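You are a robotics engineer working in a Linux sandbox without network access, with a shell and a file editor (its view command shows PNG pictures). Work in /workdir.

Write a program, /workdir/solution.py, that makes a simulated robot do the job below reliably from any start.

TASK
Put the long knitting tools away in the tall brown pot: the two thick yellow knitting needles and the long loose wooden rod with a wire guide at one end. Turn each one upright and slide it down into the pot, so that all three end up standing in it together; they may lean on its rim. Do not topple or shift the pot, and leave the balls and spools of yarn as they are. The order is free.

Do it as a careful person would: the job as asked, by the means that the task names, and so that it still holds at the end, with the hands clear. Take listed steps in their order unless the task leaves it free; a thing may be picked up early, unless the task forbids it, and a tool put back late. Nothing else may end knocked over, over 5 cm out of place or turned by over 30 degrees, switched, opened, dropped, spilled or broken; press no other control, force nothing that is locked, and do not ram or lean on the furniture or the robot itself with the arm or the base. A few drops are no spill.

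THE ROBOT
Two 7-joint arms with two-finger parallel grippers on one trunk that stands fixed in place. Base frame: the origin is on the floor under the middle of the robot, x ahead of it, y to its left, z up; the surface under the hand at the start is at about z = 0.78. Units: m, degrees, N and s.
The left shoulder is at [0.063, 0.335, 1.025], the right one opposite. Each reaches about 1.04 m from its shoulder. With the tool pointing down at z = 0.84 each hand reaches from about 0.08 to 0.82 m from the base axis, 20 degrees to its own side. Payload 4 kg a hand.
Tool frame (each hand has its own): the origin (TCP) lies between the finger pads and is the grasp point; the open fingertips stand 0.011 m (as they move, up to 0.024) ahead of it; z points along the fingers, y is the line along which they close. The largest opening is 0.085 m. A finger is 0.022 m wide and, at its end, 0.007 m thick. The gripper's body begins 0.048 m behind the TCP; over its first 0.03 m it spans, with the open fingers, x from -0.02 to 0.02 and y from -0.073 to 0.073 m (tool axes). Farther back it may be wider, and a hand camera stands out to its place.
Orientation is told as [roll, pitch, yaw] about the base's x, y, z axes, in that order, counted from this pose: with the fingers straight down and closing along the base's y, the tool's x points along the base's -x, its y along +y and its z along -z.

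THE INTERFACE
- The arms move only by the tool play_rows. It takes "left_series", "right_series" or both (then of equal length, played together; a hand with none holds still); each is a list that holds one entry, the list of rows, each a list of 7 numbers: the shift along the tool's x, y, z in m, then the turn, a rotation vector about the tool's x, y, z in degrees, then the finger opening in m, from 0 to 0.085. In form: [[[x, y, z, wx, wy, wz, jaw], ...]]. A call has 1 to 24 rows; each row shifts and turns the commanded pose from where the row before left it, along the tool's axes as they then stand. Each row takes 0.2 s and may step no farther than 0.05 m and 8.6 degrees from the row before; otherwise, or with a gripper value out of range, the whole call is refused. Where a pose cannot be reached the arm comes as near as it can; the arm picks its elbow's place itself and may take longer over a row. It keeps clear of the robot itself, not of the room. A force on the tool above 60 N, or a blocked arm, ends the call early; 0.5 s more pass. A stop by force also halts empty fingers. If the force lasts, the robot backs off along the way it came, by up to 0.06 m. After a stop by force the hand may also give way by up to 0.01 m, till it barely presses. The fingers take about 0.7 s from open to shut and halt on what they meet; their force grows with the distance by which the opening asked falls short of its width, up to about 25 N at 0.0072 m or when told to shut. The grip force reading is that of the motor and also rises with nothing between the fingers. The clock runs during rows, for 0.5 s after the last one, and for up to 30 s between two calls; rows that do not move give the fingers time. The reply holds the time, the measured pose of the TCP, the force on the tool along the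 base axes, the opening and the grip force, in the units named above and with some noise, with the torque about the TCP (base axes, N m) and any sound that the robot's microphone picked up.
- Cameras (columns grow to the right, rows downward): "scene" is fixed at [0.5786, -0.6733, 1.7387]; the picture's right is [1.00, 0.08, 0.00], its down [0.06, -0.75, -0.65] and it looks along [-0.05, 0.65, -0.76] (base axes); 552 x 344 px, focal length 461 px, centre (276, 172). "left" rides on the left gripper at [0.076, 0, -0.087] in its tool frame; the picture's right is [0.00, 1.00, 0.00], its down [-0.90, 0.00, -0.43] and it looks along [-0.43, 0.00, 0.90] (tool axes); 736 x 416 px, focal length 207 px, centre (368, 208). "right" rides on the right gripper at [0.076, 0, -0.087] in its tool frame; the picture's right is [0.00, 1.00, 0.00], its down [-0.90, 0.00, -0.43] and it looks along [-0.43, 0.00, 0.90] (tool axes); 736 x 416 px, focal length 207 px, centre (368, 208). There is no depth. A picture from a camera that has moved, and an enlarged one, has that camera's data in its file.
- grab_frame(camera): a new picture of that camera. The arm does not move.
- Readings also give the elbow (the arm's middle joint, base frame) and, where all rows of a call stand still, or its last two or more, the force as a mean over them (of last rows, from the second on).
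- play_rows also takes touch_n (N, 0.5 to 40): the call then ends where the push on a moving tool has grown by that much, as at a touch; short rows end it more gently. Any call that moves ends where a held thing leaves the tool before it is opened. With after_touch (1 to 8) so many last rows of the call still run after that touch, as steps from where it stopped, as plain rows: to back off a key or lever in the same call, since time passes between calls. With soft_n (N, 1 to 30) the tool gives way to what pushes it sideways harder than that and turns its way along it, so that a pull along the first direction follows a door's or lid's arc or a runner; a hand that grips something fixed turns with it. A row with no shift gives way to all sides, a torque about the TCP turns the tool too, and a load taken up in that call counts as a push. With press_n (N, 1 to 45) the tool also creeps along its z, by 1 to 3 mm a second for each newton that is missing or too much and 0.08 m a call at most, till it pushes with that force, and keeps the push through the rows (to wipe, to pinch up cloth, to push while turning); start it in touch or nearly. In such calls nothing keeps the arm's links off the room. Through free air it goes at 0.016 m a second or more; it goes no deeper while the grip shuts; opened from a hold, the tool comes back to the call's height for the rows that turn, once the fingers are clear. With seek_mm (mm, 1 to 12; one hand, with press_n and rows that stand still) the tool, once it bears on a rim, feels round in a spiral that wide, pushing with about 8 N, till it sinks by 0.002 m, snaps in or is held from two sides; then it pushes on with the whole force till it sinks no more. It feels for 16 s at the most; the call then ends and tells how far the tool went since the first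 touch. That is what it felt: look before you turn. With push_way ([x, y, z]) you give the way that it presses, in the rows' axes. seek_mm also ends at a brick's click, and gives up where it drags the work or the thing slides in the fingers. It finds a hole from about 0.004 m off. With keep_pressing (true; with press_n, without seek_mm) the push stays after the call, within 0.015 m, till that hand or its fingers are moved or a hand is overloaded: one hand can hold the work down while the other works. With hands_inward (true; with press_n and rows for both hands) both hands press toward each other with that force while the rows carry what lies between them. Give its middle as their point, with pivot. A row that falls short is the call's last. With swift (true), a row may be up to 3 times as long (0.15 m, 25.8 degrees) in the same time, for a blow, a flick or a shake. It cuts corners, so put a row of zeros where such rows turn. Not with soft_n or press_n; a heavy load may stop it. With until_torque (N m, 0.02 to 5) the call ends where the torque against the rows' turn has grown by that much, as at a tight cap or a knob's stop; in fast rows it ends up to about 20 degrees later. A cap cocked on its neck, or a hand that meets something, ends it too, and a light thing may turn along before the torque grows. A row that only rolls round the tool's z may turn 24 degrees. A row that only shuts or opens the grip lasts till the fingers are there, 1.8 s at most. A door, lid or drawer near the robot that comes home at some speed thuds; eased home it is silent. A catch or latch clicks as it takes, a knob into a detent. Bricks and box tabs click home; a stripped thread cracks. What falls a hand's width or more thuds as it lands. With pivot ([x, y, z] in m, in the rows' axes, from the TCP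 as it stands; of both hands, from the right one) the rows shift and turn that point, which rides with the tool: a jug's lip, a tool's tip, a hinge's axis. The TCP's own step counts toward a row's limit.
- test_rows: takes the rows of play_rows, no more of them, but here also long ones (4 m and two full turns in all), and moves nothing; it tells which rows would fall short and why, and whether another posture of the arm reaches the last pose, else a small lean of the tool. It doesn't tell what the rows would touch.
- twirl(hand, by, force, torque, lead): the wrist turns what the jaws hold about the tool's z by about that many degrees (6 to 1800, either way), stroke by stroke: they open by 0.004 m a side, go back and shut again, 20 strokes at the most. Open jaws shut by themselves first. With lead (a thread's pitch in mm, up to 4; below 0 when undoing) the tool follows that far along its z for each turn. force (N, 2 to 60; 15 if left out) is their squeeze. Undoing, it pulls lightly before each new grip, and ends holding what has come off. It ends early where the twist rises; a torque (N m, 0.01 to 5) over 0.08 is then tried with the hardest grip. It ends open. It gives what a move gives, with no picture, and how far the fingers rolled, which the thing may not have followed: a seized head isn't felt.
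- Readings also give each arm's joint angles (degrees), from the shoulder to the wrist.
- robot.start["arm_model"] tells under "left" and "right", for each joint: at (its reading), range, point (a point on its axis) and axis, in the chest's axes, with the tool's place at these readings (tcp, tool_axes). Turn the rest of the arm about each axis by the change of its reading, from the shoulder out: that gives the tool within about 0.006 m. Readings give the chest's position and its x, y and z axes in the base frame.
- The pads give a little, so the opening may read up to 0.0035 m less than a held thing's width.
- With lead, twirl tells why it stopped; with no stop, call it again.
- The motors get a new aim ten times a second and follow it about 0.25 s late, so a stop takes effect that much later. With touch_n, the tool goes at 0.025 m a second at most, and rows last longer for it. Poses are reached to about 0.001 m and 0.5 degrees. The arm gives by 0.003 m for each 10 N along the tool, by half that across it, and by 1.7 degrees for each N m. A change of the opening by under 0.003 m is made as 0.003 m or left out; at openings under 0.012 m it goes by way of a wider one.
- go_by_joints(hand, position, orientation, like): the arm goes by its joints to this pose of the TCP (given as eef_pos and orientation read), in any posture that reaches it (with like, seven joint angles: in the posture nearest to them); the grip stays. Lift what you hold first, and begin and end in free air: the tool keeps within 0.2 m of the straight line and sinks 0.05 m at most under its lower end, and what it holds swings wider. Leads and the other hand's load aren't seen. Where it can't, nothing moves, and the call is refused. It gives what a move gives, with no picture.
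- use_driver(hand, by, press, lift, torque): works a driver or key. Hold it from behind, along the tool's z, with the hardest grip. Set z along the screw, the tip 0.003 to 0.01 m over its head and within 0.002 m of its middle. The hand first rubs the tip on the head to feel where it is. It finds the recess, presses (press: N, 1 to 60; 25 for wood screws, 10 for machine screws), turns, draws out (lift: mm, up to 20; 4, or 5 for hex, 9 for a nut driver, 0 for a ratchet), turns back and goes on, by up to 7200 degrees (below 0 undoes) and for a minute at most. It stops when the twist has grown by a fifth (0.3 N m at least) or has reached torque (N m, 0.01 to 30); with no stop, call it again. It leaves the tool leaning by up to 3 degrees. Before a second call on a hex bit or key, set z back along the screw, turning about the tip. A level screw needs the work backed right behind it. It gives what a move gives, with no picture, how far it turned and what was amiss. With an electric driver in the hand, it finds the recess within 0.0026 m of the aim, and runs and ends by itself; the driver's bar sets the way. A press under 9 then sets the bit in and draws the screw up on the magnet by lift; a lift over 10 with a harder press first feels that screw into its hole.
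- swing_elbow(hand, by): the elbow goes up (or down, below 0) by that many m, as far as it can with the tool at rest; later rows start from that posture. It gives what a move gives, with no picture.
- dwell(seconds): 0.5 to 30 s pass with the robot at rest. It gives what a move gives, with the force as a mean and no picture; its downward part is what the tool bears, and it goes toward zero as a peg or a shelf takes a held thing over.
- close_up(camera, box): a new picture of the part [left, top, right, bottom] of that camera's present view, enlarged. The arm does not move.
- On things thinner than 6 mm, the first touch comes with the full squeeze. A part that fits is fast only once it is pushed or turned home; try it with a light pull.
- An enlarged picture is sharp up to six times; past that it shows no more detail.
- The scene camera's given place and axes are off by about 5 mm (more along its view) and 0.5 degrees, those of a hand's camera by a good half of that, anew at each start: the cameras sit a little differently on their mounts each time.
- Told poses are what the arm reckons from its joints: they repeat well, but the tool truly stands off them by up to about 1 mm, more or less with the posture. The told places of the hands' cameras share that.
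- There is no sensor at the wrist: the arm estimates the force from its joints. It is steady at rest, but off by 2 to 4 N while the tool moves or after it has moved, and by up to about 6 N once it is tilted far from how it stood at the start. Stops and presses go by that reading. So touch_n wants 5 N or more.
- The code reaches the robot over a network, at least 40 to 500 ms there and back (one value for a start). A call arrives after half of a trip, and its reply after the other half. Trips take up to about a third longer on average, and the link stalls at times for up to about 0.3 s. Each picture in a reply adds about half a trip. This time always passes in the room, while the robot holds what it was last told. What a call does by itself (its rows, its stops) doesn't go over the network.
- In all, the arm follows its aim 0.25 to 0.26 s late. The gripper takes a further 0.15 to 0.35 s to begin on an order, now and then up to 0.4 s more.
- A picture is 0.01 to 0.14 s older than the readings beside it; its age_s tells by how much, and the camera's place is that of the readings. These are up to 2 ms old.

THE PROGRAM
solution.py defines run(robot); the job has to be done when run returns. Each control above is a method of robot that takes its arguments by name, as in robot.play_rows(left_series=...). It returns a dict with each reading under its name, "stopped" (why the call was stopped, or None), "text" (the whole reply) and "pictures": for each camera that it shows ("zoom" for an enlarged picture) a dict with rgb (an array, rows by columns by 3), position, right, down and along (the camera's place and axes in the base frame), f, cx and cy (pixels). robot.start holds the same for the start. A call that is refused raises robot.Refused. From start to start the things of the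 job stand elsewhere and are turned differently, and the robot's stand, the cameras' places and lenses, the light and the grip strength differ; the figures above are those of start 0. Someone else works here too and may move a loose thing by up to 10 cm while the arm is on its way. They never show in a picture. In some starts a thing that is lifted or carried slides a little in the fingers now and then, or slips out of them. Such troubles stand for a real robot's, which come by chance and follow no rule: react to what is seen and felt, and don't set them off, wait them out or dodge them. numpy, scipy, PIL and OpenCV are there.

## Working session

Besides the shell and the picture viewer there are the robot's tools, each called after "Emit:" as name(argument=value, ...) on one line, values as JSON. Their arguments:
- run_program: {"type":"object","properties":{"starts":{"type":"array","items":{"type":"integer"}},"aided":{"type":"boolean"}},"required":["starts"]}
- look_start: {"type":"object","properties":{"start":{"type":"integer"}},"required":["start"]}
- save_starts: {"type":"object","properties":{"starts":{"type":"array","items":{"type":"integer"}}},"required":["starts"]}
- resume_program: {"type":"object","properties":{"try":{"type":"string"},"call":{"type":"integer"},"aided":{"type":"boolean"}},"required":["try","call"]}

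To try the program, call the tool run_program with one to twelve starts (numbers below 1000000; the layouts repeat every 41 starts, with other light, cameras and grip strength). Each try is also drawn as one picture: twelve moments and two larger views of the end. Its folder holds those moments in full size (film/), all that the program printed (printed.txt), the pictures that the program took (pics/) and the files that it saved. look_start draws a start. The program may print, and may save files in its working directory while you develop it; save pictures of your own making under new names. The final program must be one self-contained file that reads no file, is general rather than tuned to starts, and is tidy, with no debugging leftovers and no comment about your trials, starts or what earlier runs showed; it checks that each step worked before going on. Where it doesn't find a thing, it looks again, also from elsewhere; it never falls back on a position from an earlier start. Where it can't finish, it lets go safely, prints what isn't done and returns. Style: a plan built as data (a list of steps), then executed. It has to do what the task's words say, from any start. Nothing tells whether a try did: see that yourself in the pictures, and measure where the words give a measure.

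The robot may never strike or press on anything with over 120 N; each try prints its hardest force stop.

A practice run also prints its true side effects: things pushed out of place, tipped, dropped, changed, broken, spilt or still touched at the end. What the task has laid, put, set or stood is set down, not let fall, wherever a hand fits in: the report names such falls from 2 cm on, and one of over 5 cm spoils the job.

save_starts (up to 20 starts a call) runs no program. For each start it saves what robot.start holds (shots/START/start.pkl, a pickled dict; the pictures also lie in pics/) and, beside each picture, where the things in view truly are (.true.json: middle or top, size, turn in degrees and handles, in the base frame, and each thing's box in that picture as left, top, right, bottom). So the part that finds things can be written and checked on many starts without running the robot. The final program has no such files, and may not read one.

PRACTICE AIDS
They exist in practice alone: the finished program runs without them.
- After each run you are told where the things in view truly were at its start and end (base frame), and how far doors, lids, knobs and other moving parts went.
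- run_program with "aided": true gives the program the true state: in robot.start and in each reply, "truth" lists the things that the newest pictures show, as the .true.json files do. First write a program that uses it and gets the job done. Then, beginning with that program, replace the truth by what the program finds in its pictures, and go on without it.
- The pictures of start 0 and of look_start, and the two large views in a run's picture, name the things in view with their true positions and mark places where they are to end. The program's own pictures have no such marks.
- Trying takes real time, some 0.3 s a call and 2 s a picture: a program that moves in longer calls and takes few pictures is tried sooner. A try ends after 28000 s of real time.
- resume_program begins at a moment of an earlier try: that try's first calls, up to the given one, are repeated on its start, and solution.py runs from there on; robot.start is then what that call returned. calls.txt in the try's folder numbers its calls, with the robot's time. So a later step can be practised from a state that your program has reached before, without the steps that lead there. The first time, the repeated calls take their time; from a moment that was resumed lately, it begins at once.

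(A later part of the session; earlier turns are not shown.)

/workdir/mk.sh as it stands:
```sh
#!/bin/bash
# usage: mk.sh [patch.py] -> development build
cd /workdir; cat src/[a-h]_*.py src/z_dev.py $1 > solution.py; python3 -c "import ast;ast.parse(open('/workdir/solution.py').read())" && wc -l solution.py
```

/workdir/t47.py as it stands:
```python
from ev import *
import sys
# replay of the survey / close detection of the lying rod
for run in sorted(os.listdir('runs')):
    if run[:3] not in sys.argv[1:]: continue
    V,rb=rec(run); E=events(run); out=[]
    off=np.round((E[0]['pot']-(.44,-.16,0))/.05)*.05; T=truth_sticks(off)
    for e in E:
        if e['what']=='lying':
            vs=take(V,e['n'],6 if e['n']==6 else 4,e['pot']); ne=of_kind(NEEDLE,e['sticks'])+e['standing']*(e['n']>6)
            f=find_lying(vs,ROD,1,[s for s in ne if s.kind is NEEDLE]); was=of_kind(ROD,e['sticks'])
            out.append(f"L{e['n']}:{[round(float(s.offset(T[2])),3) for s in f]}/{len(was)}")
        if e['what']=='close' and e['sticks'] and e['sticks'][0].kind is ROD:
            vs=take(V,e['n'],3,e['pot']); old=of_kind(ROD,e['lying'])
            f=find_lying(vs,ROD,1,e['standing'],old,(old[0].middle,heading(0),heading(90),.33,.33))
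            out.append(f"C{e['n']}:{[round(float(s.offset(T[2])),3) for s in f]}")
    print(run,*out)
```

```bash
cd /workdir && cat src/f_body.py src/g_plan.py
```

```text
# ---------------------------------------------------------------- moving and looking

class Body:
    """The robot, with what it knows of its own state and of the things around it."""

    def __init__(self, robot):
        self.robot, self.now = robot, robot.start
        self.arms = {hand: Arm(robot.start, hand) for hand in HANDS}
        self.jaw = {hand: OPEN for hand in HANDS}
        self.load = {hand: None for hand in HANDS}
        self.calibration = Calibration()
        self.pot, self.standing, self.slipped = None, [], []
        self.reserved = {hand: [] for hand in HANDS}  # the room that an arm is about to need

    def pose(self, hand):
        turned = Rotation.from_euler("xyz", self.now[hand + "_orientation"], degrees=True).as_matrix()
        return np.array(self.now[hand + "_eef_pos"]), turned @ TOOL_AT_REST

    def joints(self, hand):
        return np.array(self.now[hand + "_joint angles"])

    def width(self, hand):
        return self.now[hand + "_width"]

    def tool_spheres(self, hand):
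        spheres, load = hand_spheres(self.width(hand)), self.load[hand]
        return spheres if load is None else np.vstack([spheres, load.spheres(0.012)])

    def arm_spheres(self, hand, tool_spheres):
        arm = self.arms[hand]
        links = arm.spheres(self.joints(hand), tool_spheres)[0, :arm.UPPER + arm.FORE]
        column = [(*(arm.shoulder - drop * UP), 0.058) for drop in (0.07, 0.14, 0.21)]
        return np.vstack([links, column, carried(tool_spheres, *self.pose(hand))])

    def pot_spheres(self):
        wall = (POT_OUTER + POT_INNER) / 2 * heading(np.arange(0, 360, 6))
        return np.array([(*(self.pot + spot + z * UP), 0.002) for spot in wall
                         for z in between([TABLE], [POT_RIM - 0.002], 0.006)[:, 0]])

    def obstacles(self, hand, floor=CLUTTER, other_arm=True):
        """All that this hand's arm has to keep away from."""
        parts = [[(0.0, 0.0, z, 0.05) for z in np.arange(TABLE, 1.9, 0.03)]]
        if other_arm:
            parts += [self.arm_spheres(other(hand), self.tool_spheres(other(hand))) + (0, 0, 0, 0.02),
                      *self.reserved[other(hand)]]
        if self.pot is not None:
            parts += [self.pot_spheres()] + [stick.spheres(0.004) for stick in self.standing]
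        return Obstacles(np.vstack(parts), floor if self.pot is not None else POT_RIM + 0.1)

    def _took(self, hand, reply):
        """Takes in a reply and checks that a held tool is still there."""
        self.now = reply
        load = self.load[hand]
        if load is not None and self.width(hand) < load.kind.radius:
            self.load[hand] = None
            self.slipped.append(load.kind)
            raise Setback(f"the {load.kind.name} slipped out of the {hand} hand")
        return reply["stopped"]

    def play(self, hand, poses, **options):
        """Leads the tool through poses by rows; returns why it was stopped, if it was."""
        trail = [self.pose(hand), *poses]
        rows = [[*(r0.T @ (p1 - p0)), *Rotation.from_matrix(r0.T @ r1).as_rotvec(degrees=True), self.jaw[hand]]
                for (p0, r0), (p1, r1) in zip(trail, trail[1:])]
        for first in range(0, len(rows), 24):
            series = {hand + "_series": [np.array(rows[first:first + 24]).tolist()]}
            stopped = self._took(hand, self.robot.play_rows(**series, **options))
            if stopped:
                return stopped
        return None

    def move(self, hand, position, axes, step=0.03):
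        """A straight move that has to arrive."""
        stopped = self.play(hand, poses_between(self.pose(hand), (position, axes), step))
        if stopped or norm(self.pose(hand)[0] - position) > 0.008:
            raise Setback(f"the {hand} hand did not arrive ({stopped or 'it fell short'})")

    def feel(self, hand, position, axes, step):
        """A straight move that ends at a touch; returns the distance that is left."""
        self.play(hand, poses_between(self.pose(hand), (position, axes), step), touch_n=6)
        return norm(self.pose(hand)[0] - position)

    def grip(self, hand, opening):
        self.jaw[hand] = opening
        self.play(hand, [self.pose(hand)] * 2)

    def gap_function(self, hand):
        arm, around, tool = self.arms[hand], self.obstacles(hand), self.tool_spheres(hand)
        return lambda q: around.arm_gap(arm, q, tool)

    def travel(self, hand, goals):
        """Goes through free air to the first of these postures that has a clear way; returns its index."""
        arm, gap_of = self.arms[hand], self.gap_function(hand)
        for index, goal in enumerate(goals[:6]):
            way = joint_way(arm, self.joints(hand), goal, gap_of)
            if way is not None:
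                for a, b in zip([self.joints(hand), *way], way):
                    pieces = np.linspace(a, b, int(np.abs(b - a).max() / 50) + 2)
                    for begin, end in zip(pieces, pieces[1:]):
                        self._piece(hand, begin, end)
                return index
        raise Setback(f"no clear way for the {hand} arm")

    def _piece(self, hand, begin, end):
        """A straight piece in joint space; one that the robot refuses is made in halves, or by rows if it is short."""
        (position,), (axes,), (places,), _ = self.arms[hand].forward(end)
        with warnings.catch_warnings(action="ignore"):
            orientation = Rotation.from_matrix(axes @ TOOL_AT_REST).as_euler("xyz", degrees=True)
        try:
            self._took(hand, self.robot.go_by_joints(hand=hand, position=position.tolist(),
                                                     orientation=orientation.tolist(), like=end.tolist()))
        except self.robot.Refused:
            print("REFUSED", hand, begin, end)  # DEV
            if np.abs(end - begin).max() > 7:
                self._piece(hand, begin, (begin + end) / 2)
                self._piece(hand, (begin + end) / 2, end)
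            else:
                self.move(hand, position, axes)
        elbow_miss = norm(self.now[hand + "_elbow"] - places[3])
        LOG("elbow miss", elbow_miss, self.joints(hand) - end) if elbow_miss > 0.03 else 0  # DEV
        if self.now["stopped"] or elbow_miss > 0.15:
            raise Setback(f"the {hand} arm did not arrive ({self.now['stopped'] or 'it took another posture'})")

    def view_of(self, picture, hand):
        body = np.vstack([self.arm_spheres(h, hand_spheres(self.width(h))) for h in HANDS])
        view = View(picture, hand, self.calibration.mounts[hand], body)
        view.pot = self.pot
        RECORD(view, body)  # DEV
        return view

    def picture(self, hand, targets=None):
        """A new picture; with target points, an enlarged one of the part that shows them."""
        if targets is None:
            return self.view_of(self.robot.grab_frame(camera=hand)["pictures"][hand], hand)
        lens, (position, axes) = self.robot.start["pictures"][hand], self.pose(hand)
        size = np.array(np.shape(lens["rgb"])[1::-1])
        slopes = in_camera((targets - position) @ axes, self.calibration.mounts[hand])
        pixels = np.clip(slopes * lens["f"] + (lens["cx"], lens["cy"]), 0, size)
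        half = size / 2 * np.clip(np.max(np.ptp(pixels, axis=0) / size) + 0.03, 0.3, 1)
        middle = np.clip((pixels.min(0) + pixels.max(0)) / 2, half, size - half)
        box = np.round([*(middle - half), *(middle + half)]).astype(int).tolist()
        return self.view_of(self.robot.close_up(camera=hand, box=box)["pictures"]["zoom"], hand)

    def pictures_in_a_row(self, hand, way, targets=None):
        """Three pictures, from the present place and from either side of it; the middle one is taken last."""
        position, axes = self.pose(hand)
        views = []
        for side in (-1, 1, 0):
            self.move(hand, position + side * STEREO * way, axes, step=0.045)
            self.play(hand, [self.pose(hand)])
            views.append(self.picture(hand, targets))
        return [views[0], views[2], views[1]]

    def aim(self, hand, eyes, targets, costs=0.0, room=0.035):
        """Takes the hand's camera to the handiest of these places from which it sees the target points."""
        arm, now = self.arms[hand], self.joints(hand)
        eyes, centre = np.reshape(eyes, (-1, 3)), np.mean(targets, 0)
        own = hand_spheres(self.width(hand))
        others = self.arm_spheres(other(hand), hand_spheres(self.width(other(hand))))
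        poses, fees = [], []
        for eye, cost in zip(eyes, np.broadcast_to(costs, len(eyes))):
            rays = unit(targets - eye)
            hidden = np.mean(range_to_spheres(eye, rays, others) < norm(targets - eye))
            for roll in range(0, 360, 45):
                lens = frame(centre - eye, UP + 0.01 * heading(0)) @ turn(UP, roll) @ turn((0, 1, 0), -10)
                axes = lens @ turn((0, 1, 0), CAMERA_PITCH)
                local = rays @ lens
                shown = ((np.abs(local[:, 0]) < 0.95 * local[:, 2]) & (np.abs(local[:, 1]) < 1.6 * local[:, 2])
                         & np.isinf(range_to_spheres(CAMERA_PLACE, rays @ axes, own)))
                poses.append((eye - axes @ CAMERA_PLACE, axes))
                fees.append(cost + 5 * (1 - shown.mean() + hidden))
        index, q = arm.postures(*map(np.array, zip(*poses)), now)
        gap = self.gap_function(hand)(q) if len(q) else np.zeros(0)
        usable = gap > room
        if not usable.any():
            raise Setback(f"no place for the {hand} camera")
        index, q, gap = index[usable], q[usable], gap[usable]
        cost = np.array(fees)[index] + arm.strain(q) + norm(q - now) / 200 - 8 * gap
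        self.travel(hand, q[np.argsort(cost)][::2])
        self._took(hand, self.robot.dwell(seconds=0.5))


def other(hand):
    return HANDS[hand == "left"]


# ---------------------------------------------------------------- choosing grasps and ways into the pot

@dataclass(eq=False)
class Grasp:
    stick: Stick
    position: np.ndarray
    axes: np.ndarray
    style: tuple  # tilt, side and hold, as held_as takes them
    low: bool  # the fingertips have to come down to the surface
    cost: float
    hand: str = None
    postures: np.ndarray = None  # from which the approach can begin


def held_as(kind, tilt, side, hold, depth):
    """A tool in the hand's frame. The hand tilts towards its foot, with the camera on that side or the other."""
    axis = -np.array([side * np.cos(np.radians(tilt)), 0, np.sin(np.radians(tilt))])
    top = depth * UP + hold * axis
    return Stick(kind, top - kind.length * axis, top)


def stood(load, axes, foot, towards):
    """The poses, least turned from the given axes, that put the load's foot at a place and point it at another."""
    now, wanted = axes @ load.axis, unit(towards - foot)
    swing = np.cross(now, wanted)
    turns = Rotation.from_rotvec(unit(swing) * np.arctan2(norm(swing), wanted @ now)[..., None]).as_matrix()
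    return foot - turns @ axes @ load.foot, turns @ axes


def withdrawn(load, position, axes, distance):
    """The hand's place after backing away from a tool that it has let go."""
    return position - distance * axes @ frame(load.axis, UP)[:, 0]


def upright_ways(body, hand, load):
    """Postures that hold the load upright over the pot and can lower it, as trails of postures with their costs."""
    arm = body.arms[hand]
    axes = frame(UP, heading(np.arange(0, 360, 15))) @ frame(load.axis, UP).T
    hover = body.pot + (POT_RIM + HOVER) * UP - axes @ load.foot
    index, q = arm.postures(hover, axes, body.joints(hand))
    if not len(q):
        return np.zeros((0, 1, 7)), np.zeros(0)
    hover, axes = hover[index], axes[index]
    bottom = hover - (POT_RIM + HOVER - POT_FLOOR) * UP
    places = [*np.linspace(hover, bottom, 7)[1:], *(withdrawn(load, bottom, axes, d) for d in (0.04, 0.08))]
    trails, smooth = arm.follow(q, [(place, axes) for place in places])
    gap = body.obstacles(hand, TABLE + 0.05, other_arm=False).arm_gap(arm, trails, hand_spheres(0.04)).min(1)
    usable = smooth & (gap > 0.012)
    return trails[usable], (arm.strain(trails).max(1) + 30 * lack(gap, 0.04))[usable]


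def grasp_options(stick, things):
    """Grasps on a lying tool that keep the fingers off the things around it."""
    kind, options = stick.kind, []
    lowest, around = min(stick.foot[2], stick.top[2]) - kind.radius, Obstacles(things, 0.0, 0.02)
    floor, tool = lowest if lowest < TABLE + 0.02 else TABLE + 0.01, hand_spheres(kind.opening)
    depths = np.array([0.008, 0.013, FINGERTIP - 0.002 - kind.radius / 2])
    for lying, tilt, side, roll, hold in itertools.product([stick] if kind.guide else [stick, stick.reversed()], TILTS,
                                                           (1, -1), (0, -12, 12, -24, 24, -36, 36), kind.holds):
        load = held_as(kind, tilt, side, hold, 0.0)
        axes = frame(lying.axis, turn(lying.axis, roll) @ -UP) @ frame(load.axis, UP).T
        places = lying.top - axes @ load.top - np.outer(depths, axes[:, 2])
        spheres = carried(tool, places - np.multiply.outer((0, 0.015, 0.035, 0.06), axes[:, 2])[:, None], axes)
        height, gap = (spheres[0, ..., 2] - tool[:, 3]).min(1) - floor, around.gaps(spheres).min((0, 2))
        costs = 50 * depths + (0, 0, 0.6) + 80 * lack(gap, 0.016) + 80 * lack(height, 0.009)
        best = np.argmin(np.where((height > -0.0005) & (gap > 0.003), costs, np.inf))
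        if height[best] > -0.0005 and gap[best] > 0.003:
            cost = (costs[best] + 1.5 * (lying is not stick) - 0.1 * side + abs(roll) / 120
                    + 3 * abs(hold - np.median(kind.holds)) + 3 * lack(-axes[2, 2], 0.6))
            options.append(Grasp(lying, places[best], axes, (tilt, side, hold), best == 2, cost))
    return options


def approach_costs(body, hand, grasps, sidestep):
    """Postures for the start of these grasps' approaches: which grasp each is for, the posture, and its cost."""
    arm, now, tool = body.arms[hand], body.joints(hand), hand_spheres(OPEN)
    ends, axes = np.array([grasp.position for grasp in grasps]), np.array([grasp.axes for grasp in grasps])
    starts = ends - 0.14 * axes[..., 2]
    lowest = (carried(tool, starts, axes)[..., 2] - tool[:, 3]).min(1) - sidestep * np.abs(axes[:, 2, 1])
    starts += lack(lowest, CLUTTER + 0.04)[:, None] * UP
    index, q = arm.postures(starts, axes, now)
    if not len(q):
        return []
    starts, ends, axes = starts[index], ends[index], axes[index]
    places = [starts + side * sidestep * axes[..., 1] for side in (-1, 0, 1, 0) if sidestep]
    places += [*np.linspace(starts, ends - NEAR * axes[..., 2], 4)[1:], *(ends + z * UP for z in (0, 0.06, 0.12, 0.18))]
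    trails, smooth = arm.follow(q, [(place, axes) for place in places])
    gap = body.obstacles(hand, TABLE - 0.05, other_arm=False).arm_gap(arm, trails, tool).min(1)
    costs = arm.strain(trails).max(1) + norm(q - now) / 300 + 40 * lack(gap, 0.04)
    return [(grasps[index[i]], q[i], costs[i]) for i in np.flatnonzero(smooth & (gap > 0.015))]


def best_grasp(body, near_hand, stick, things, failed, sidestep):
    """The handiest grasp on a lying tool from which it can also be stood in the pot, or None.
    `things` are spheres; `sidestep` is the room for pictures that is wanted where the approach begins."""
    things = np.vstack([*things, body.pot_spheres(), *(standing.spheres() for standing in body.standing)])
    common, found = grasp_options(stick, things), []
    for hand in sorted(HANDS, key=lambda hand: hand != near_hand):
        @functools.cache
        def ahead(tilt, side, hold):
            return upright_ways(body, hand, held_as(stick.kind, tilt, side, hold, 0.013))[1].min(initial=np.inf)

        options = [replace(grasp, hand=hand) for grasp in common if body.arms[hand].may_reach(grasp.position, grasp.axes)]
        for grasp in options:
            grasp.cost += near_hand == other(hand)
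            grasp.cost += sum(bad.hand == hand and norm(grasp.position - bad.position) < 0.025 for bad in failed)
        options.sort(key=lambda grasp: grasp.cost)
        for first in range(0, len(options), 40):
            if found and options[first].cost > found[0][2] - 0.3:
                break
            for grasp, q, cost in approach_costs(body, hand, options[first:first + 40], sidestep):
                if not found or grasp.cost + cost < found[0][2] + 0.5:
                    total = grasp.cost + cost + ahead(*grasp.style)
                    found = sorted(found + [(grasp, q, total)] * bool(np.isfinite(total)), key=lambda way: way[2])
    if not found:
        return None
    best = found[0][0]
    LOG("grasp", best.hand, best.style, "low" * int(best.low), "down", round(-best.axes[2, 2], 2), "own", round(best.cost, 2), "total", round(found[0][2], 2), found[0][1])  # DEV
    best.postures = np.array([q for grasp, q, _ in found if grasp is best])
    return best


def hindrance_for(body, kinds):
    """A function that tells how much tools that lean in given directions hinder the hands that bring these kinds."""
    sides = [np.zeros((1, 3))]
    for kind, hand in itertools.product(set(kinds), HANDS):
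        trails, _ = upright_ways(body, hand, held_as(kind, 0 if kind is ROD else 25, 1, np.median(kind.holds), 0.013))
        sides += [-unit(level(body.arms[hand].forward(trails[:, 0])[1][..., 2]))] if len(trails) else []
    return lambda leans: np.mean(np.clip(unit(leans) @ np.vstack(sides).T + 0.3, 0, 1) ** 2, 1)


def way_in(body, hand, later):
    """Where the held tool's foot is to stand, where it is to pass the mouth and where it is to lean, counted from
    the pot's axis, or None. It leaves room for the kinds that come later."""
    arm, load, (_, axes) = body.arms[hand], body.load[hand], body.pose(hand)
    kind, hindrance = load.kind, hindrance_for(body, later)
    spots = sheet((0, 0, 0), heading(0), heading(90), 0.03, 0.03, 0.004).reshape(-1, 3)
    spots = spots[norm(spots) < POT_INNER - kind.knob - 0.008]
    feet, mouths = np.repeat(spots, len(spots), 0) + POT_FLOOR * UP, np.tile(spots, (len(spots), 1)) + POT_RIM * UP
    lines = body.pot + np.linspace(feet, feet + 2.2 * (mouths - feet), 40)
    room = np.min([POT_INNER - norm(level(feet)), POT_INNER - 0.006 - norm(level(mouths)),
                   *(stick.distance(lines).min(0) - stick.kind.radius for stick in body.standing)], 0) - kind.knob
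    falls = -unit(level(feet))  # a tool comes to rest on the side opposite its foot
    apart = np.min([np.ones(len(feet)), *(norm(falls - unit(level(stick.axis))) for stick in body.standing)], 0)
    merit = (np.minimum(room, 0.014) - 0.08 * norm(level(mouths)) - 0.025 * hindrance(falls)
             + 0.3 * np.minimum(apart, 0.7) * norm(level(feet)))
    cells = np.round(np.hstack([feet, mouths]) / 0.012)[np.argsort(-merit)]
    chosen = np.argsort(-merit)[np.sort(np.unique(cells, axis=0, return_index=True)[1])[:40]]

    ring = (POT_INNER - kind.radius - 0.007) * heading(np.arange(0, 360, 20)) + POT_RIM * UP
    line, rest, share = np.array(list(itertools.product(chosen, range(len(ring)), (1, 2)))).T
    feet, mouths, room, merit = feet[line], mouths[line], room[line], merit[line]
    rests = mouths + (ring[rest] - mouths) / share[:, None]
    rises = [feet + s * (mouths - feet) for s in (1.1, 0.9, 0.7, 0.5, 0.3, 0.15, 0.0)]
    poses = [stood(load, axes, body.pot + foot, body.pot + foot + mouths - feet) for foot in rises]
    poses += [stood(load, axes, body.pot + feet, body.pot + mouths + s * (rests - mouths)) for s in (0.35, 0.7, 1.0)]
    load_gap = np.full(len(feet), 0.005)
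    if body.standing:
        sticks = Obstacles(np.vstack([stick.spheres(0.003) for stick in body.standing]), 0.0, 0.005)
        load_gap = np.min([sticks.gaps(carried(load.spheres(0.012), *pose)).min(1) for pose in poses[4:]], 0)
    lean = level(rests - feet)
    merit = merit + 1.5 * load_gap + 0.25 * np.sum(lean * falls[line], 1) - 0.015 * hindrance(lean)
    poses += [(withdrawn(load, *poses[-1], d), poses[-1][1]) for d in (0.03, 0.06, 0.09)]

    best = np.argsort(-merit)[:300]
    trails, smooth = arm.follow(np.tile(body.joints(hand), (len(best), 1)), [(p[best], r[best]) for p, r in poses])
    gap = body.obstacles(hand, TABLE + 0.03, other_arm=False).arm_gap(arm, trails[:, 3:], hand_spheres(kind.opening)).min(1)
    total = merit[best] + 0.6 * np.minimum(gap, 0.022) - 0.003 * arm.strain(trails).max(1)
    total[~smooth | (gap < 0.004) | (room[best] < 0.001)] = -np.inf
    if np.isinf(total.max()):
        return None
    pick = best[np.argmax(total)]
    LOG("way in", feet[pick], mouths[pick], rests[pick], "room", room[pick], load_gap[pick], gap[np.argmax(total)])  # DEV
    return feet[pick], mouths[pick], rests[pick]
```

```bash
cd /workdir && cat src/h_job.py src/z_dev.py; cat lg.sh ev.py
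```

```text
# ---------------------------------------------------------------- the job

class Job:
    """The steps of the work. Each checks its outcome and raises Setback if that is not as it should be."""

    def __init__(self, robot):
        self.body = Body(robot)
        self.lying, self.things, self.failed = [], [], []
        self.counted = dict.fromkeys(KINDS, 0)  # the most of each kind that were seen in the pot together
        self.looks = self.searches = 0
        self.target = self.grasp = self.entry = None

    def missing(self):
        """The kinds of the tools that were not put into the pot."""
        return [kind for kind in KINDS for _ in range(kind.count - len(of_kind(kind, self.body.standing)))]

    def unseen(self):
        """The kinds of the tools that were put into the pot, but not seen there."""
        return [kind for kind in KINDS for _ in of_kind(kind, self.body.standing)[self.counted[kind]:]]

    @property
    def hand(self):
        return self.grasp.hand

    def held(self):
        return self.body.load[self.hand].moved(*self.body.pose(self.hand))

    def hold(self, stick):
        self.body.load[self.hand] = stick.seen_from(*self.body.pose(self.hand))

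    # ---- looking

    def learn_from(self, views):
        calibration = self.body.calibration
        if len(calibration.known) < 14:
            for view in views:
                calibration.add(view)
            calibration.solve()

    def locate_pot(self, views, anywhere=False):
        body = self.body
        pot = find_pot(views, None if anywhere else body.pot)
        if pot is None:
            raise Setback("the pot was not found")
        if body.pot is not None:
            body.standing = [stick.moved(pot - body.pot) for stick in body.standing]
        body.pot = pot
        for view in views:
            view.pot = pot
        LOG("pot", pot)  # DEV

    def count_standing(self, views, held=()):
        """Looks in the pot for the tools that may have got there; one that is hidden there keeps its old place."""
        body, standing = self.body, []
        for kind in KINDS:
            hidden, elsewhere = of_kind(kind, body.standing), of_kind(kind, [*self.lying, *held])
            wanted = min(len(hidden) + body.slipped.count(kind), kind.count - len(elsewhere))
            seen = find_standing(views, kind, wanted, [*held, *standing], hidden, body.pot) if wanted else []
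            for stick in seen[:len(hidden)]:
                hidden.remove(min(hidden, key=stick.offset))
            self.counted[kind] = max(self.counted[kind], len(seen))
            standing += (seen + hidden)[:wanted]
        body.standing = standing
        LOG("standing", *(SHOW(stick) for stick in standing), list(self.counted.values()))  # DEV

    def over_pot(self, *rings):
        """Points on rings round the pot's axis, each given by its height over the rim and its radius."""
        spokes = heading(np.arange(0, 360, 90))
        return np.vstack([self.body.pot + (POT_RIM + height) * UP + radius * spokes for height, radius in rings])

    def pot_pictures(self, hand, height):
        """Three pictures of the pot and of what is over it, up to a height."""
        way = unit(np.cross(UP, self.body.pot - self.body.pose(hand)[0]))
        return self.body.pictures_in_a_row(hand, way, self.over_pot((-0.02, 0.13), (height, 0.1)))

    def face_pot(self, hand, height, eye_height, avoided):
        """Brings a camera to the pot's side, if it can so that it does not look along the avoided directions."""
        self.looks += 1
        sides = heading(np.arange(0, 360, 20) + 7 * self.looks)
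        eyes = np.vstack([distance * sides + (POT_RIM + eye_height * distance / 0.25) * UP for distance in (0.25, 0.31)])
        costs = np.repeat((0, 0.3), len(sides)) + np.tile(2 * np.sum((unit(level(avoided)) @ sides.T) ** 4, 0), 2)
        targets = self.over_pot((0, 0.06), (0.1, 0.08), (height, 0.05))
        self.body.aim(hand, self.body.pot + eyes, targets, costs, room=STEREO + 0.015)

    def side_pictures(self, hand, earlier):
        """Pictures of the pot from a new side, and from so low that the tools show against the room."""
        self.face_pot(hand, 0.2, 0.07, [view.position - self.body.pot for view in earlier])
        return self.pot_pictures(hand, 0.22)

    def bench_pictures(self):
        """Looks over the bench with both hands, from other places each time."""
        body, views = self.body, []
        jitter = 0.06 * min(self.looks, 1) * heading(137 * self.looks)
        self.looks += 1
        for hand, side in zip(HANDS, (1, -1)):
            for eye, middle in (((0.72, 0.2, 1.2), (0.82, 0, 0.8)), ((0.48, 0.28, 1.28), (0.45, -0.03, 0.85))):
                eyes = np.multiply(eye, (1, side, 1)) + jitter + np.outer((0, 0.06, 0.12), (0, side, 0.7))
                area = sheet(np.multiply(middle, (1, side, 1)), heading(0), heading(90), 0.22, 0.22, 0.109)
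                with contextlib.suppress(Setback):
                    body.aim(hand, eyes, area.reshape(-1, 3), (0, 0.3, 0.6))
                views.append(body.picture(hand))
        return views

    def survey(self):
        """Finds the pot, the tools that lie about and those that stand in it."""
        body, first, views = self.body, not self.looks, []
        self.lying, self.things, self.grasp = [], [], None
        if first:
            views = [body.view_of(body.robot.start["pictures"][hand], hand) for hand in HANDS]
            body.pot = find_pot(views)
        views += self.bench_pictures()
        self.learn_from(views)
        self.locate_pot(views, anywhere=True)
        for kind in KINDS:
            if self.counted[kind] < kind.count:
                found = find_lying(views, kind, kind.count - self.counted[kind], self.lying + body.standing)
                self.lying += [footed(views, stick) for stick in found]
        LOG("lying", *(SHOW(stick) for stick in self.lying))  # DEV
        if not first:
            self.count_standing(views + self.side_pictures(HANDS[int(body.pot[1] > 0)], views[-1:]))
        self.searches = self.searches + 1 if len(self.lying) < len(self.missing()) else 0
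        if self.searches and (self.searches < 3 or not self.lying):
            raise Setback("not all of the tools were found")

    def park(self, hand):
        """Takes a hand out to its own side."""
        now = self.body.joints(hand)
        goal = np.array([*PARKED, np.clip(now[6], -140, 140)])
        if np.abs(goal - now).max() > 8:
            self.body.travel(hand, [goal])

    # ---- taking a tool

    def choose(self, kind):
        """Picks the uppermost of the lying tools of a kind, and a hand for it."""
        def burden(stick):
            return sum(stick.lies_under(lying) for lying in self.lying if lying is not stick), -stick.middle[2]

        self.plan_grasp(min(of_kind(kind, self.lying), key=burden), None, STEREO)

    def plan_grasp(self, stick, near_hand, sidestep):
        things = [*self.things, *(lying.spheres(0.004) for lying in self.lying if lying is not stick)]
        grasp = best_grasp(self.body, near_hand, stick, things, self.failed, sidestep)
        if grasp is None:
            raise Setback(f"no grasp on the {stick.kind.name} was found")
        self.target, self.grasp = stick, grasp

    def look_closely(self):
        """Measures the chosen tool and what lies around it, and settles the grasp."""
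        body = self.body
        for _ in range(3):
            old, kind, hand = self.target, self.target.kind, self.hand
            self.park(other(hand))
            body.travel(hand, self.grasp.postures)
            views = body.pictures_in_a_row(hand, self.grasp.axes[:, 1])
            self.learn_from(views[::2])
            alike = of_kind(kind, self.lying)
            rest = [stick for stick in self.lying if stick.kind is not kind] + body.standing
            found = find_lying(views, kind, len(alike), rest, alike, (old.middle, heading(0), heading(90), 0.33, 0.33))
            new = self.renew(views, alike, found).get(old)
            LOG("close", *(SHOW(stick) for stick in found))  # DEV
            if new is None:
                raise Setback(f"the {kind.name} is no longer where it was")
            self.things = [surface_near(views, self.grasp.position, self.lying)]
            self.plan_grasp(new, hand, 0.0)
            around = self.grasp.position + 0.04 * heading(np.arange(0, 360, 60))
            if views[1].sees(around).mean() > 0.8 and norm(self.grasp.position - views[1].position) < 0.36:
                return self.park(other(self.hand))
            self.plan_grasp(new, self.hand, STEREO)
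        raise Setback(f"the {kind.name} could not be seen well")

    def renew(self, views, known, found):
        """Replaces the known tools by the nearest of those found anew."""
        renewed, used = {}, []
        for old, new in sorted(itertools.product(known, found), key=lambda pair: pair[0].offset(pair[1])):
            if old not in renewed and new not in used and old.offset(new) < 0.16:
                used.append(new)
                renewed[old] = footed(views, new.towards(old.axis), 0.55)
        self.lying = [renewed.get(stick, stick) for stick in self.lying]
        return renewed

    def take(self):
        """Comes close, checks that the tool is still there, feels its way down and shuts the fingers."""
        body, grasp, hand = self.body, self.grasp, self.hand
        stick, kind = grasp.stick, grasp.stick.kind
        body.travel(hand, grasp.postures)
        body.jaw[hand] = kind.opening
        if body.feel(hand, grasp.position - NEAR * grasp.axes[:, 2], grasp.axes, 0.02) > 0.005:
            raise Setback(f"the {hand} hand met something on its way to the {kind.name}")
        others, views = [lying for lying in self.lying if lying is not self.target], [body.picture(hand)]
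        seen, score = placed(views, fitted(views, stick, others, 0.008), others, 0.12)
        LOG("recheck", round(score, 2), seen.foot - stick.foot, seen.top - stick.top)  # DEV
        if score < stick.least or norm(seen.middle - stick.middle) > 0.035:
            raise Setback(f"the {kind.name} has moved")
        beyond = 0.008 * grasp.low
        left = body.feel(hand, grasp.position - beyond * UP, grasp.axes, 0.004)
        LOG("left", left, body.pose(hand)[0] - grasp.position)  # DEV
        if left > beyond + 0.008:
            raise Setback(f"the {hand} hand met something near the {kind.name}")
        if body.now["stopped"]:
            body.move(hand, body.pose(hand)[0] + 0.002 * UP, grasp.axes)
        body.grip(hand, 0.0)
        LOG("width", body.width(hand))  # DEV
        if not kind.radius < body.width(hand) < 2 * kind.radius + 0.004:
            raise Setback(f"the fingers did not close on the {kind.name}")
        self.hold(stick.pinched(*body.pose(hand)))
        self.lying = others

    def lift(self):
        body, hand = self.body, self.hand
        position, axes = body.pose(hand)
        spheres = carried(body.tool_spheres(hand), position, axes)
        rise = CLUTTER + 0.05 - np.min(spheres[:, 2] - spheres[:, 3])
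        body.move(hand, position + 0.03 * UP, axes, step=0.008)
        body.move(hand, position + max(rise, 0.05) * UP, axes, step=0.02)

    # ---- standing it in the pot

    def carry(self):
        """Turns the tool upright and brings it over the pot."""
        body, hand = self.body, self.hand
        trails, costs = upright_ways(body, hand, body.load[hand])
        trails = trails[np.argsort(costs + norm(trails[:, 0] - body.joints(hand)) / 400)]
        trail = trails[body.travel(hand, trails[:, 0])]
        body.reserved[hand] = list(body.arms[hand].spheres(trail, hand_spheres(0.04)) + (0, 0, 0, 0.02))

    def watch(self):
        """The other hand measures the pot, what stands in it, and how the tool sits in the fingers."""
        body, hand = self.body, self.hand
        for _ in range(5):
            try:
                if self.measure_over_pot():
                    return
                self.park(other(hand))
                self.carry()
            except Setback as trouble:
                if body.load[hand] is None:
                    raise
                print(f"Looking again: {trouble}.")
        raise Setback("the tool could not be brought over the pot")

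    def measure_over_pot(self):
        """Returns whether the held tool hangs ready over the pot."""
        body, (position, axes) = self.body, self.body.pose(self.hand)
        self.face_pot(other(self.hand), 0.3, 0.19, [np.cross(UP, axes[:, 1])])
        views = self.pot_pictures(other(self.hand), position[2] - POT_RIM)
        self.locate_pot(views)
        seen = find_held(views, self.held(), position, axes, body.standing)
        if seen is None:
            raise Setback("the tool in the hand was not seen")
        LOG("held", SHOW(seen), seen.foot - self.held().foot, seen.top - self.held().top)  # DEV
        self.hold(seen)
        if any(is_gone(views, stick, [seen]) for stick in body.standing):
            self.count_standing(views, [seen])
        return norm(level(seen.foot - body.pot)) < 0.06 and seen.axis[2] > 0.96 and seen.foot[2] > POT_RIM + 0.02

    def glance(self):
        """One more picture from the watching hand; returns how far the tool's foot has strayed from the pot since."""
        body, expected = self.body, self.held()
        position, axes = body.pose(self.hand)
        views = [body.picture(other(self.hand), self.over_pot((-0.02, 0.13), (position[2] - POT_RIM, 0.1)))]
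        before = expected.foot - body.pot
        try:
            self.locate_pot(views)
        except Setback:
            return np.inf
        seen, score = placed(views, pivoted(views, expected, body.standing, axes[:, 1]), body.standing, 0.03)
        LOG("glance", round(score, 2), seen.foot - expected.foot, seen.top - expected.top)  # DEV
        if score < expected.least:
            return np.inf
        self.hold(seen.slid(expected.foot, 0))
        return norm(level(self.held().foot - body.pot - before))

    def on_the_way_in(self, height):
        """The hand's pose with the tool on its planned line, the foot at a height."""
        foot, mouth, _ = self.entry
        place = self.body.pot + foot + (mouth - foot) * (height - POT_FLOOR) / (POT_RIM - POT_FLOOR)
        return stood(self.body.load[self.hand], self.body.pose(self.hand)[1], place, place + mouth - foot)

    def lower(self):
        """Slides the tool down to the floor of the pot; if that fails, draws it out and measures anew."""
        body, hand = self.body, self.hand
        later = self.missing()
        later.remove(self.target.kind)
        for _ in range(4):
            self.entry = way_in(body, hand, later)
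            if self.entry is None:
                break
            if self.slide_down():
                return
            (position, axes), held = body.pose(hand), self.held()
            body.move(hand, position + held.axis * max(POT_RIM + HOVER - held.foot[2], 0) / held.axis[2], axes, 0.015)
            self.watch()
        raise Setback("no way into the pot was found")

    def slide_down(self):
        """Returns whether the tool has come to stand on the pot's floor."""
        body, hand = self.body, self.hand
        body.move(hand, *self.on_the_way_in(POT_RIM + 0.03), step=0.015)
        if self.glance() > 0.008:
            return False
        body.move(hand, *self.on_the_way_in(POT_RIM + 0.025), step=0.01)
        if body.feel(hand, *self.on_the_way_in(POT_RIM - 0.03), 0.01) > 0.005 or self.glance() > 0.016:
            return False
        for height, step in ((POT_RIM - 0.035, 0.005), (POT_FLOOR + 0.03, 0.01), (POT_FLOOR - 0.04, 0.003)):
            if body.feel(hand, *self.on_the_way_in(height), step) > 0.005:
                break
        LOG("down", self.held().foot - body.pot)  # DEV
        return bool(body.now["stopped"]) and self.held().foot[2] < POT_FLOOR + 0.045

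    def let_go(self):
        """Leans the tool towards the rim, opens the fingers and backs away."""
        body, hand = self.body, self.hand
        self.hold(self.held().slid(self.held().at_height(POT_FLOOR), 0))
        load, foot = body.load[hand], self.held().foot + 0.002 * UP
        aims = np.linspace(self.held().at_height(POT_RIM), body.pot + self.entry[2], 8)
        body.play(hand, list(zip(*stood(load, body.pose(hand)[1], foot, aims))))
        body.standing.append(self.held())
        body.load[hand] = None
        body.grip(hand, load.kind.opening)
        position, axes = body.pose(hand)
        body.move(hand, withdrawn(load, position, axes, 0.09), axes, step=0.01)
        body.reserved[hand] = []
        body.grip(hand, OPEN)

    def confirm(self):
        """Checks that the pot still stands and that one more tool is in it, from several sides if need be."""
        views = self.pot_pictures(other(self.hand), 0.22)
        self.locate_pot(views)
        views.append(self.body.picture(self.hand))
        self.count_standing(views)
        for hand in (self.hand, other(self.hand)):
            if self.unseen():
                views = views[-2:] + self.side_pictures(hand, views[-2:])
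                self.count_standing(views)
        if self.unseen():
            raise Setback("not all that was put in is seen to stand in the pot")

    # ---- after a setback, and at the end

    def make_safe(self):
        """Lays a tool that is still held back where it was taken, and lifts the hands out of the clutter."""
        body = self.body
        body.reserved = {hand: [] for hand in HANDS}
        for hand in HANDS:
            if body.load[hand] is not None:
                self.lay_back()
            position, axes = body.pose(hand)
            if position[2] < CLUTTER + 0.05:
                body.grip(hand, max(body.jaw[hand], NEEDLE.opening))
                body.move(hand, position - 0.05 * axes[:, 2], axes, step=0.01)
                body.move(hand, level(body.pose(hand)[0]) + (CLUTTER + 0.1) * UP, axes)
            if body.jaw[hand] < OPEN:
                body.grip(hand, OPEN)

    def lay_back(self):
        body, grasp, hand = self.body, self.grasp, self.hand
        arm, load = body.arms[hand], body.load[hand]
        position, axes = stood(load, grasp.axes, grasp.stick.foot, grasp.stick.top)
        if body.pose(hand)[0][2] > CLUTTER + 0.05:
            self.park(other(hand))
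            _, q = arm.postures(level(position) + (CLUTTER + 0.13) * UP, axes, grasp.postures[0])
            body.travel(hand, q[np.argsort(arm.strain(q) + norm(q - grasp.postures[0]) / 100)])
        body.feel(hand, position + 0.002 * UP, axes, 0.01)
        body.load[hand] = None

    def clear_hands(self):
        for hand in HANDS:
            self.park(hand)


def plan_for(job):
    """The steps for the tools that lie about."""
    steps = []
    for stick in job.lying:
        steps += [(job.choose, stick.kind), (job.look_closely,), (job.take,), (job.lift,), (job.carry,),
                  (job.watch,), (job.lower,), (job.let_go,), (job.confirm,)]
    return steps


def run(robot):
    job = Job(robot)
    for _ in range(10):
        try:
            job.make_safe()
            job.survey()
            for step, *arguments in plan_for(job):
                LOG("STEP", step.__name__, job.body.now["clock"])  # DEV
                step(*arguments)
        except (Setback, robot.Refused) as trouble:
            print(f"Setback: {trouble}.")
            job.failed += [job.grasp] * (job.grasp is not None)
            if job.searches > 4:
                break
        else:
            if not job.missing():
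                break
    for step in (job.make_safe, job.clear_hands):
        with contextlib.suppress(Setback, robot.Refused):
            step()
    for kind in job.missing():
        print(f"Not done: a {kind.name} is not in the pot.")
    for kind in job.unseen():
        print(f"Not sure: a {kind.name} was stood in the pot, but was not seen there afterwards.")
    if not job.missing() and not job.unseen():
        print("All three tools stand in the pot.")


import pickle as _pickle, time as _time, traceback as _tb
np.set_printoptions(precision=4, suppress=True, linewidth=220)
_D = dict(views=[], t0=_time.process_time(), log=None, job=None)
def LOG(*a):
    if _D['log'] is None: _D['log'] = open('log.txt', 'w')
    print(f"[{len(_D['views'])} cpu {_time.process_time() - _D['t0']:.0f}]", *a, file=_D['log'], flush=True)
def SHOW(s):
    a = s.axis
    return f"<{s.kind.name[:3]} foot {np.round(s.foot, 3)} top {np.round(s.top, 3)} h {np.degrees(np.arctan2(a[1], a[0])):.0f} el {np.degrees(np.arcsin(a[2])):.0f}>"
def RECORD(v, body):
    _D['views'].append(dict(camera=v.camera, body=body, mount=v.mount.copy(), pic=dict(rgb=v.rgb, f=v.f, cx=v.centre[0] + .5, cy=v.centre[1] + .5, position=v.told_position, right=v.told_axes[:, 0], down=v.told_axes[:, 1], along=v.told_axes[:, 2]), now={k: x for k, x in _D['job'].body.now.items() if k != 'pictures'}))
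_run, _init, _sinit, _took0 = run, Job.__init__, Setback.__init__, Body._took
def _job_init(self, robot):
    _init(self, robot); _D['job'] = self
    if 'PATCH' in globals(): PATCH(self)
Job.__init__ = _job_init
def _setback_init(self, *a):
    _sinit(self, *a); LOG('SETBACK', *a)
Setback.__init__ = _setback_init
def _took(self, hand, reply):
    if reply['stopped']: LOG('stopped', hand, reply['clock'], reply['stopped'][:150], reply[hand + '_wrist_force'])
    return _took0(self, hand, reply)
Body._took = _took
def run(robot):
    try: _run(robot)
    except Exception:
        LOG(_tb.format_exc()); raise
    finally:
        LOG('END', _D['job'].body.now['clock'])
        _pickle.dump(dict(views=_D['views'], start={k: x for k, x in robot.start.items() if k != 'pictures'}), open('rec.pkl', 'wb'))
#!/bin/bash
for d in "$@"; do echo "== $d"; grep -v -e "pot score" -e marks -e "\] pot " -e guesses -e stopped $d/log.txt | grep -v "STEP [^c]" | grep -v "STEP c[ao]" | cut -c1-230; done
from off import *
import re
def nums(s): return np.array([float(x) for x in s.replace(",", " ").split()])
def sticks_in(line):
    return [Stick(NEEDLE if k=='kni' else ROD, nums(f), nums(t)) for k,f,t in re.findall(r'<(\w+) foot \[([^\]]*)\] top \[([^\]]*)\]',line)]
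def S(s):
    a = s.axis
    return f"<{s.kind.name[:3]} {np.round(s.foot, 3)} {np.round(s.top, 3)} h{np.degrees(np.arctan2(a[1], a[0])):.0f} el{np.degrees(np.arcsin(a[2])):.0f}>"
def events(run):
    """list of dict(n, what, sticks, pot, standing(before), step, line)"""
    out=[]; pot=None; standing=[]; step='survey'; lying=[]
    for line in open(f'/workdir/runs/{run}/log.txt'):
        m=re.match(r'\[(\d+) cpu \d+\] (\w+)(.*)',line)
        if not m: continue
        n,w,rest=int(m[1]),m[2],m[3]
        if w=='pot' and 'score' not in rest: pot=nums(rest.strip()[1:-1])
        if w=='STEP': step=rest.split()[0]
        if w=='SETBACK' and step!='watch' and step!='lower': step='survey'
        if w in('standing','held','close','lying','recheck','glance','way'):
            out.append(dict(n=n,what=w,sticks=sticks_in(rest),pot=pot,standing=standing,lying=lying,step=step,line=rest,
                            tail=[nums(x) for x in re.findall(r'\[([^\]]*)\]',rest.split('>')[-1])]))
        if w=='standing' and (step!='watch' or len(sticks_in(rest))==len(standing)): standing=sticks_in(rest)
        if w=='lying': lying=sticks_in(rest)
    return out
def take(V,n,k,pot):
    vs=V[n-k:n]
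    for v in vs: v.pot=pot
    return vs
def draw(v,sticks,scale=1):
    im=v.rgb.copy()
    for s,c in zip(sticks,[(255,0,0),(0,255,0),(0,0,255),(255,0,255),(0,255,255)]*3):
        for p in v.project(np.linspace(s.foot,s.top,24)): cv2.circle(im,tuple(np.int32(np.clip(p,-99,999)).tolist()),1,c,-1)
    return im
```

```bash
cd /workdir && grep -h "lying" runs/013_start{2,5,6,8}/log.txt | cut -c1-60; sed -e "s/6 if e\['n'\]==6 else 4/6 if e['n']==6 else 7/" t47.py > t47b.py && timeout 500 python3 t47b.py 013; ./mk.sh
```

```text
[6 cpu 9] lying <kni foot [1.008 0.169 0.866] top [ 0.741 -0
[29 cpu 44] lying <kni foot [0.992 0.11  0.9  ] top [ 0.69  
[6 cpu 9] lying <kni foot [1.004 0.164 0.865] top [ 0.737 -0
[29 cpu 42] lying <kni foot [0.996 0.108 0.894] top [ 0.689 
[39 cpu 55] lying <kni foot [0.998 0.107 0.893] top [ 0.69  
[6 cpu 8] lying <kni foot [1.004 0.162 0.865] top [ 0.738 -0
[39 cpu 48] lying <woo foot [0.475 0.141 0.788] top [0.183 0
[46 cpu 52] lying <woo foot [0.476 0.142 0.788] top [0.184 0
[53 cpu 57] lying <woo foot [0.476 0.141 0.787] top [0.184 0
[73 cpu 72] lying
[6 cpu 9] lying <kni foot [1.006 0.166 0.867] top [ 0.738 -0
[30 cpu 46] lying <kni foot [0.994 0.109 0.899] top [ 0.689 
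[41 cpu 63] lying <kni foot [ 0.696 -0.096  0.8  ] top [0.99
[52 cpu 78] lying <woo foot [0.477 0.141 0.791] top [0.185 0
[59 cpu 82] lying <kni foot [0.994 0.11  0.899] top [ 0.688 
[70 cpu 98] lying <kni foot [0.996 0.109 0.897] top [ 0.69  
[81 cpu 111] lying <woo foot [0.476 0.141 0.789] top [0.185 
[88 cpu 117] lying <woo foot [0.477 0.142 0.79 ] top [0.186 
[95 cpu 122] lying <kni foot [0.996 0.111 0.898] top [ 0.689
[138 cpu 162] lying <woo foot [0.479 0.139 0.789] top [0.187
013_start2 L6:[0.009]/1 L29:[0.009]/1 C45:[0.013]
013_start3 L6:[0.006]/1 C35:[0.012]
013_start4 L6:[0.006]/1 C35:[0.011]
013_start5 L6:[0.007]/1 L29:[0.009]/1 L39:[0.008]/1 C55:[0.014]
013_start6 L6:[0.006]/1 L39:[0.006]/1 L46:[0.004]/1 L53:[0.006]/1 C56:[0.012] L73:[]/0
013_start7 L6:[0.009]/1 C35:[0.012] L52:[]/0 L59:[]/0 L66:[]/0
013_start8 L6:[0.009]/1 L30:[0.009]/1 L41:[0.012]/1 L52:[0.009]/1 L59:[0.007]/1 L70:[0.008]/1 L81:[0.009]/1 L88:[0.011]/1 L95:[0.009]/1 C111:[0.006] L138:[0.013]/1 C141:[0.013]
013_start9 L6:[0.014]/1 C35:[0.014] L52:[]/0 L59:[]/0 L66:[]/0 L73:[]/0 L80:[]/0
1745 solution.py
```

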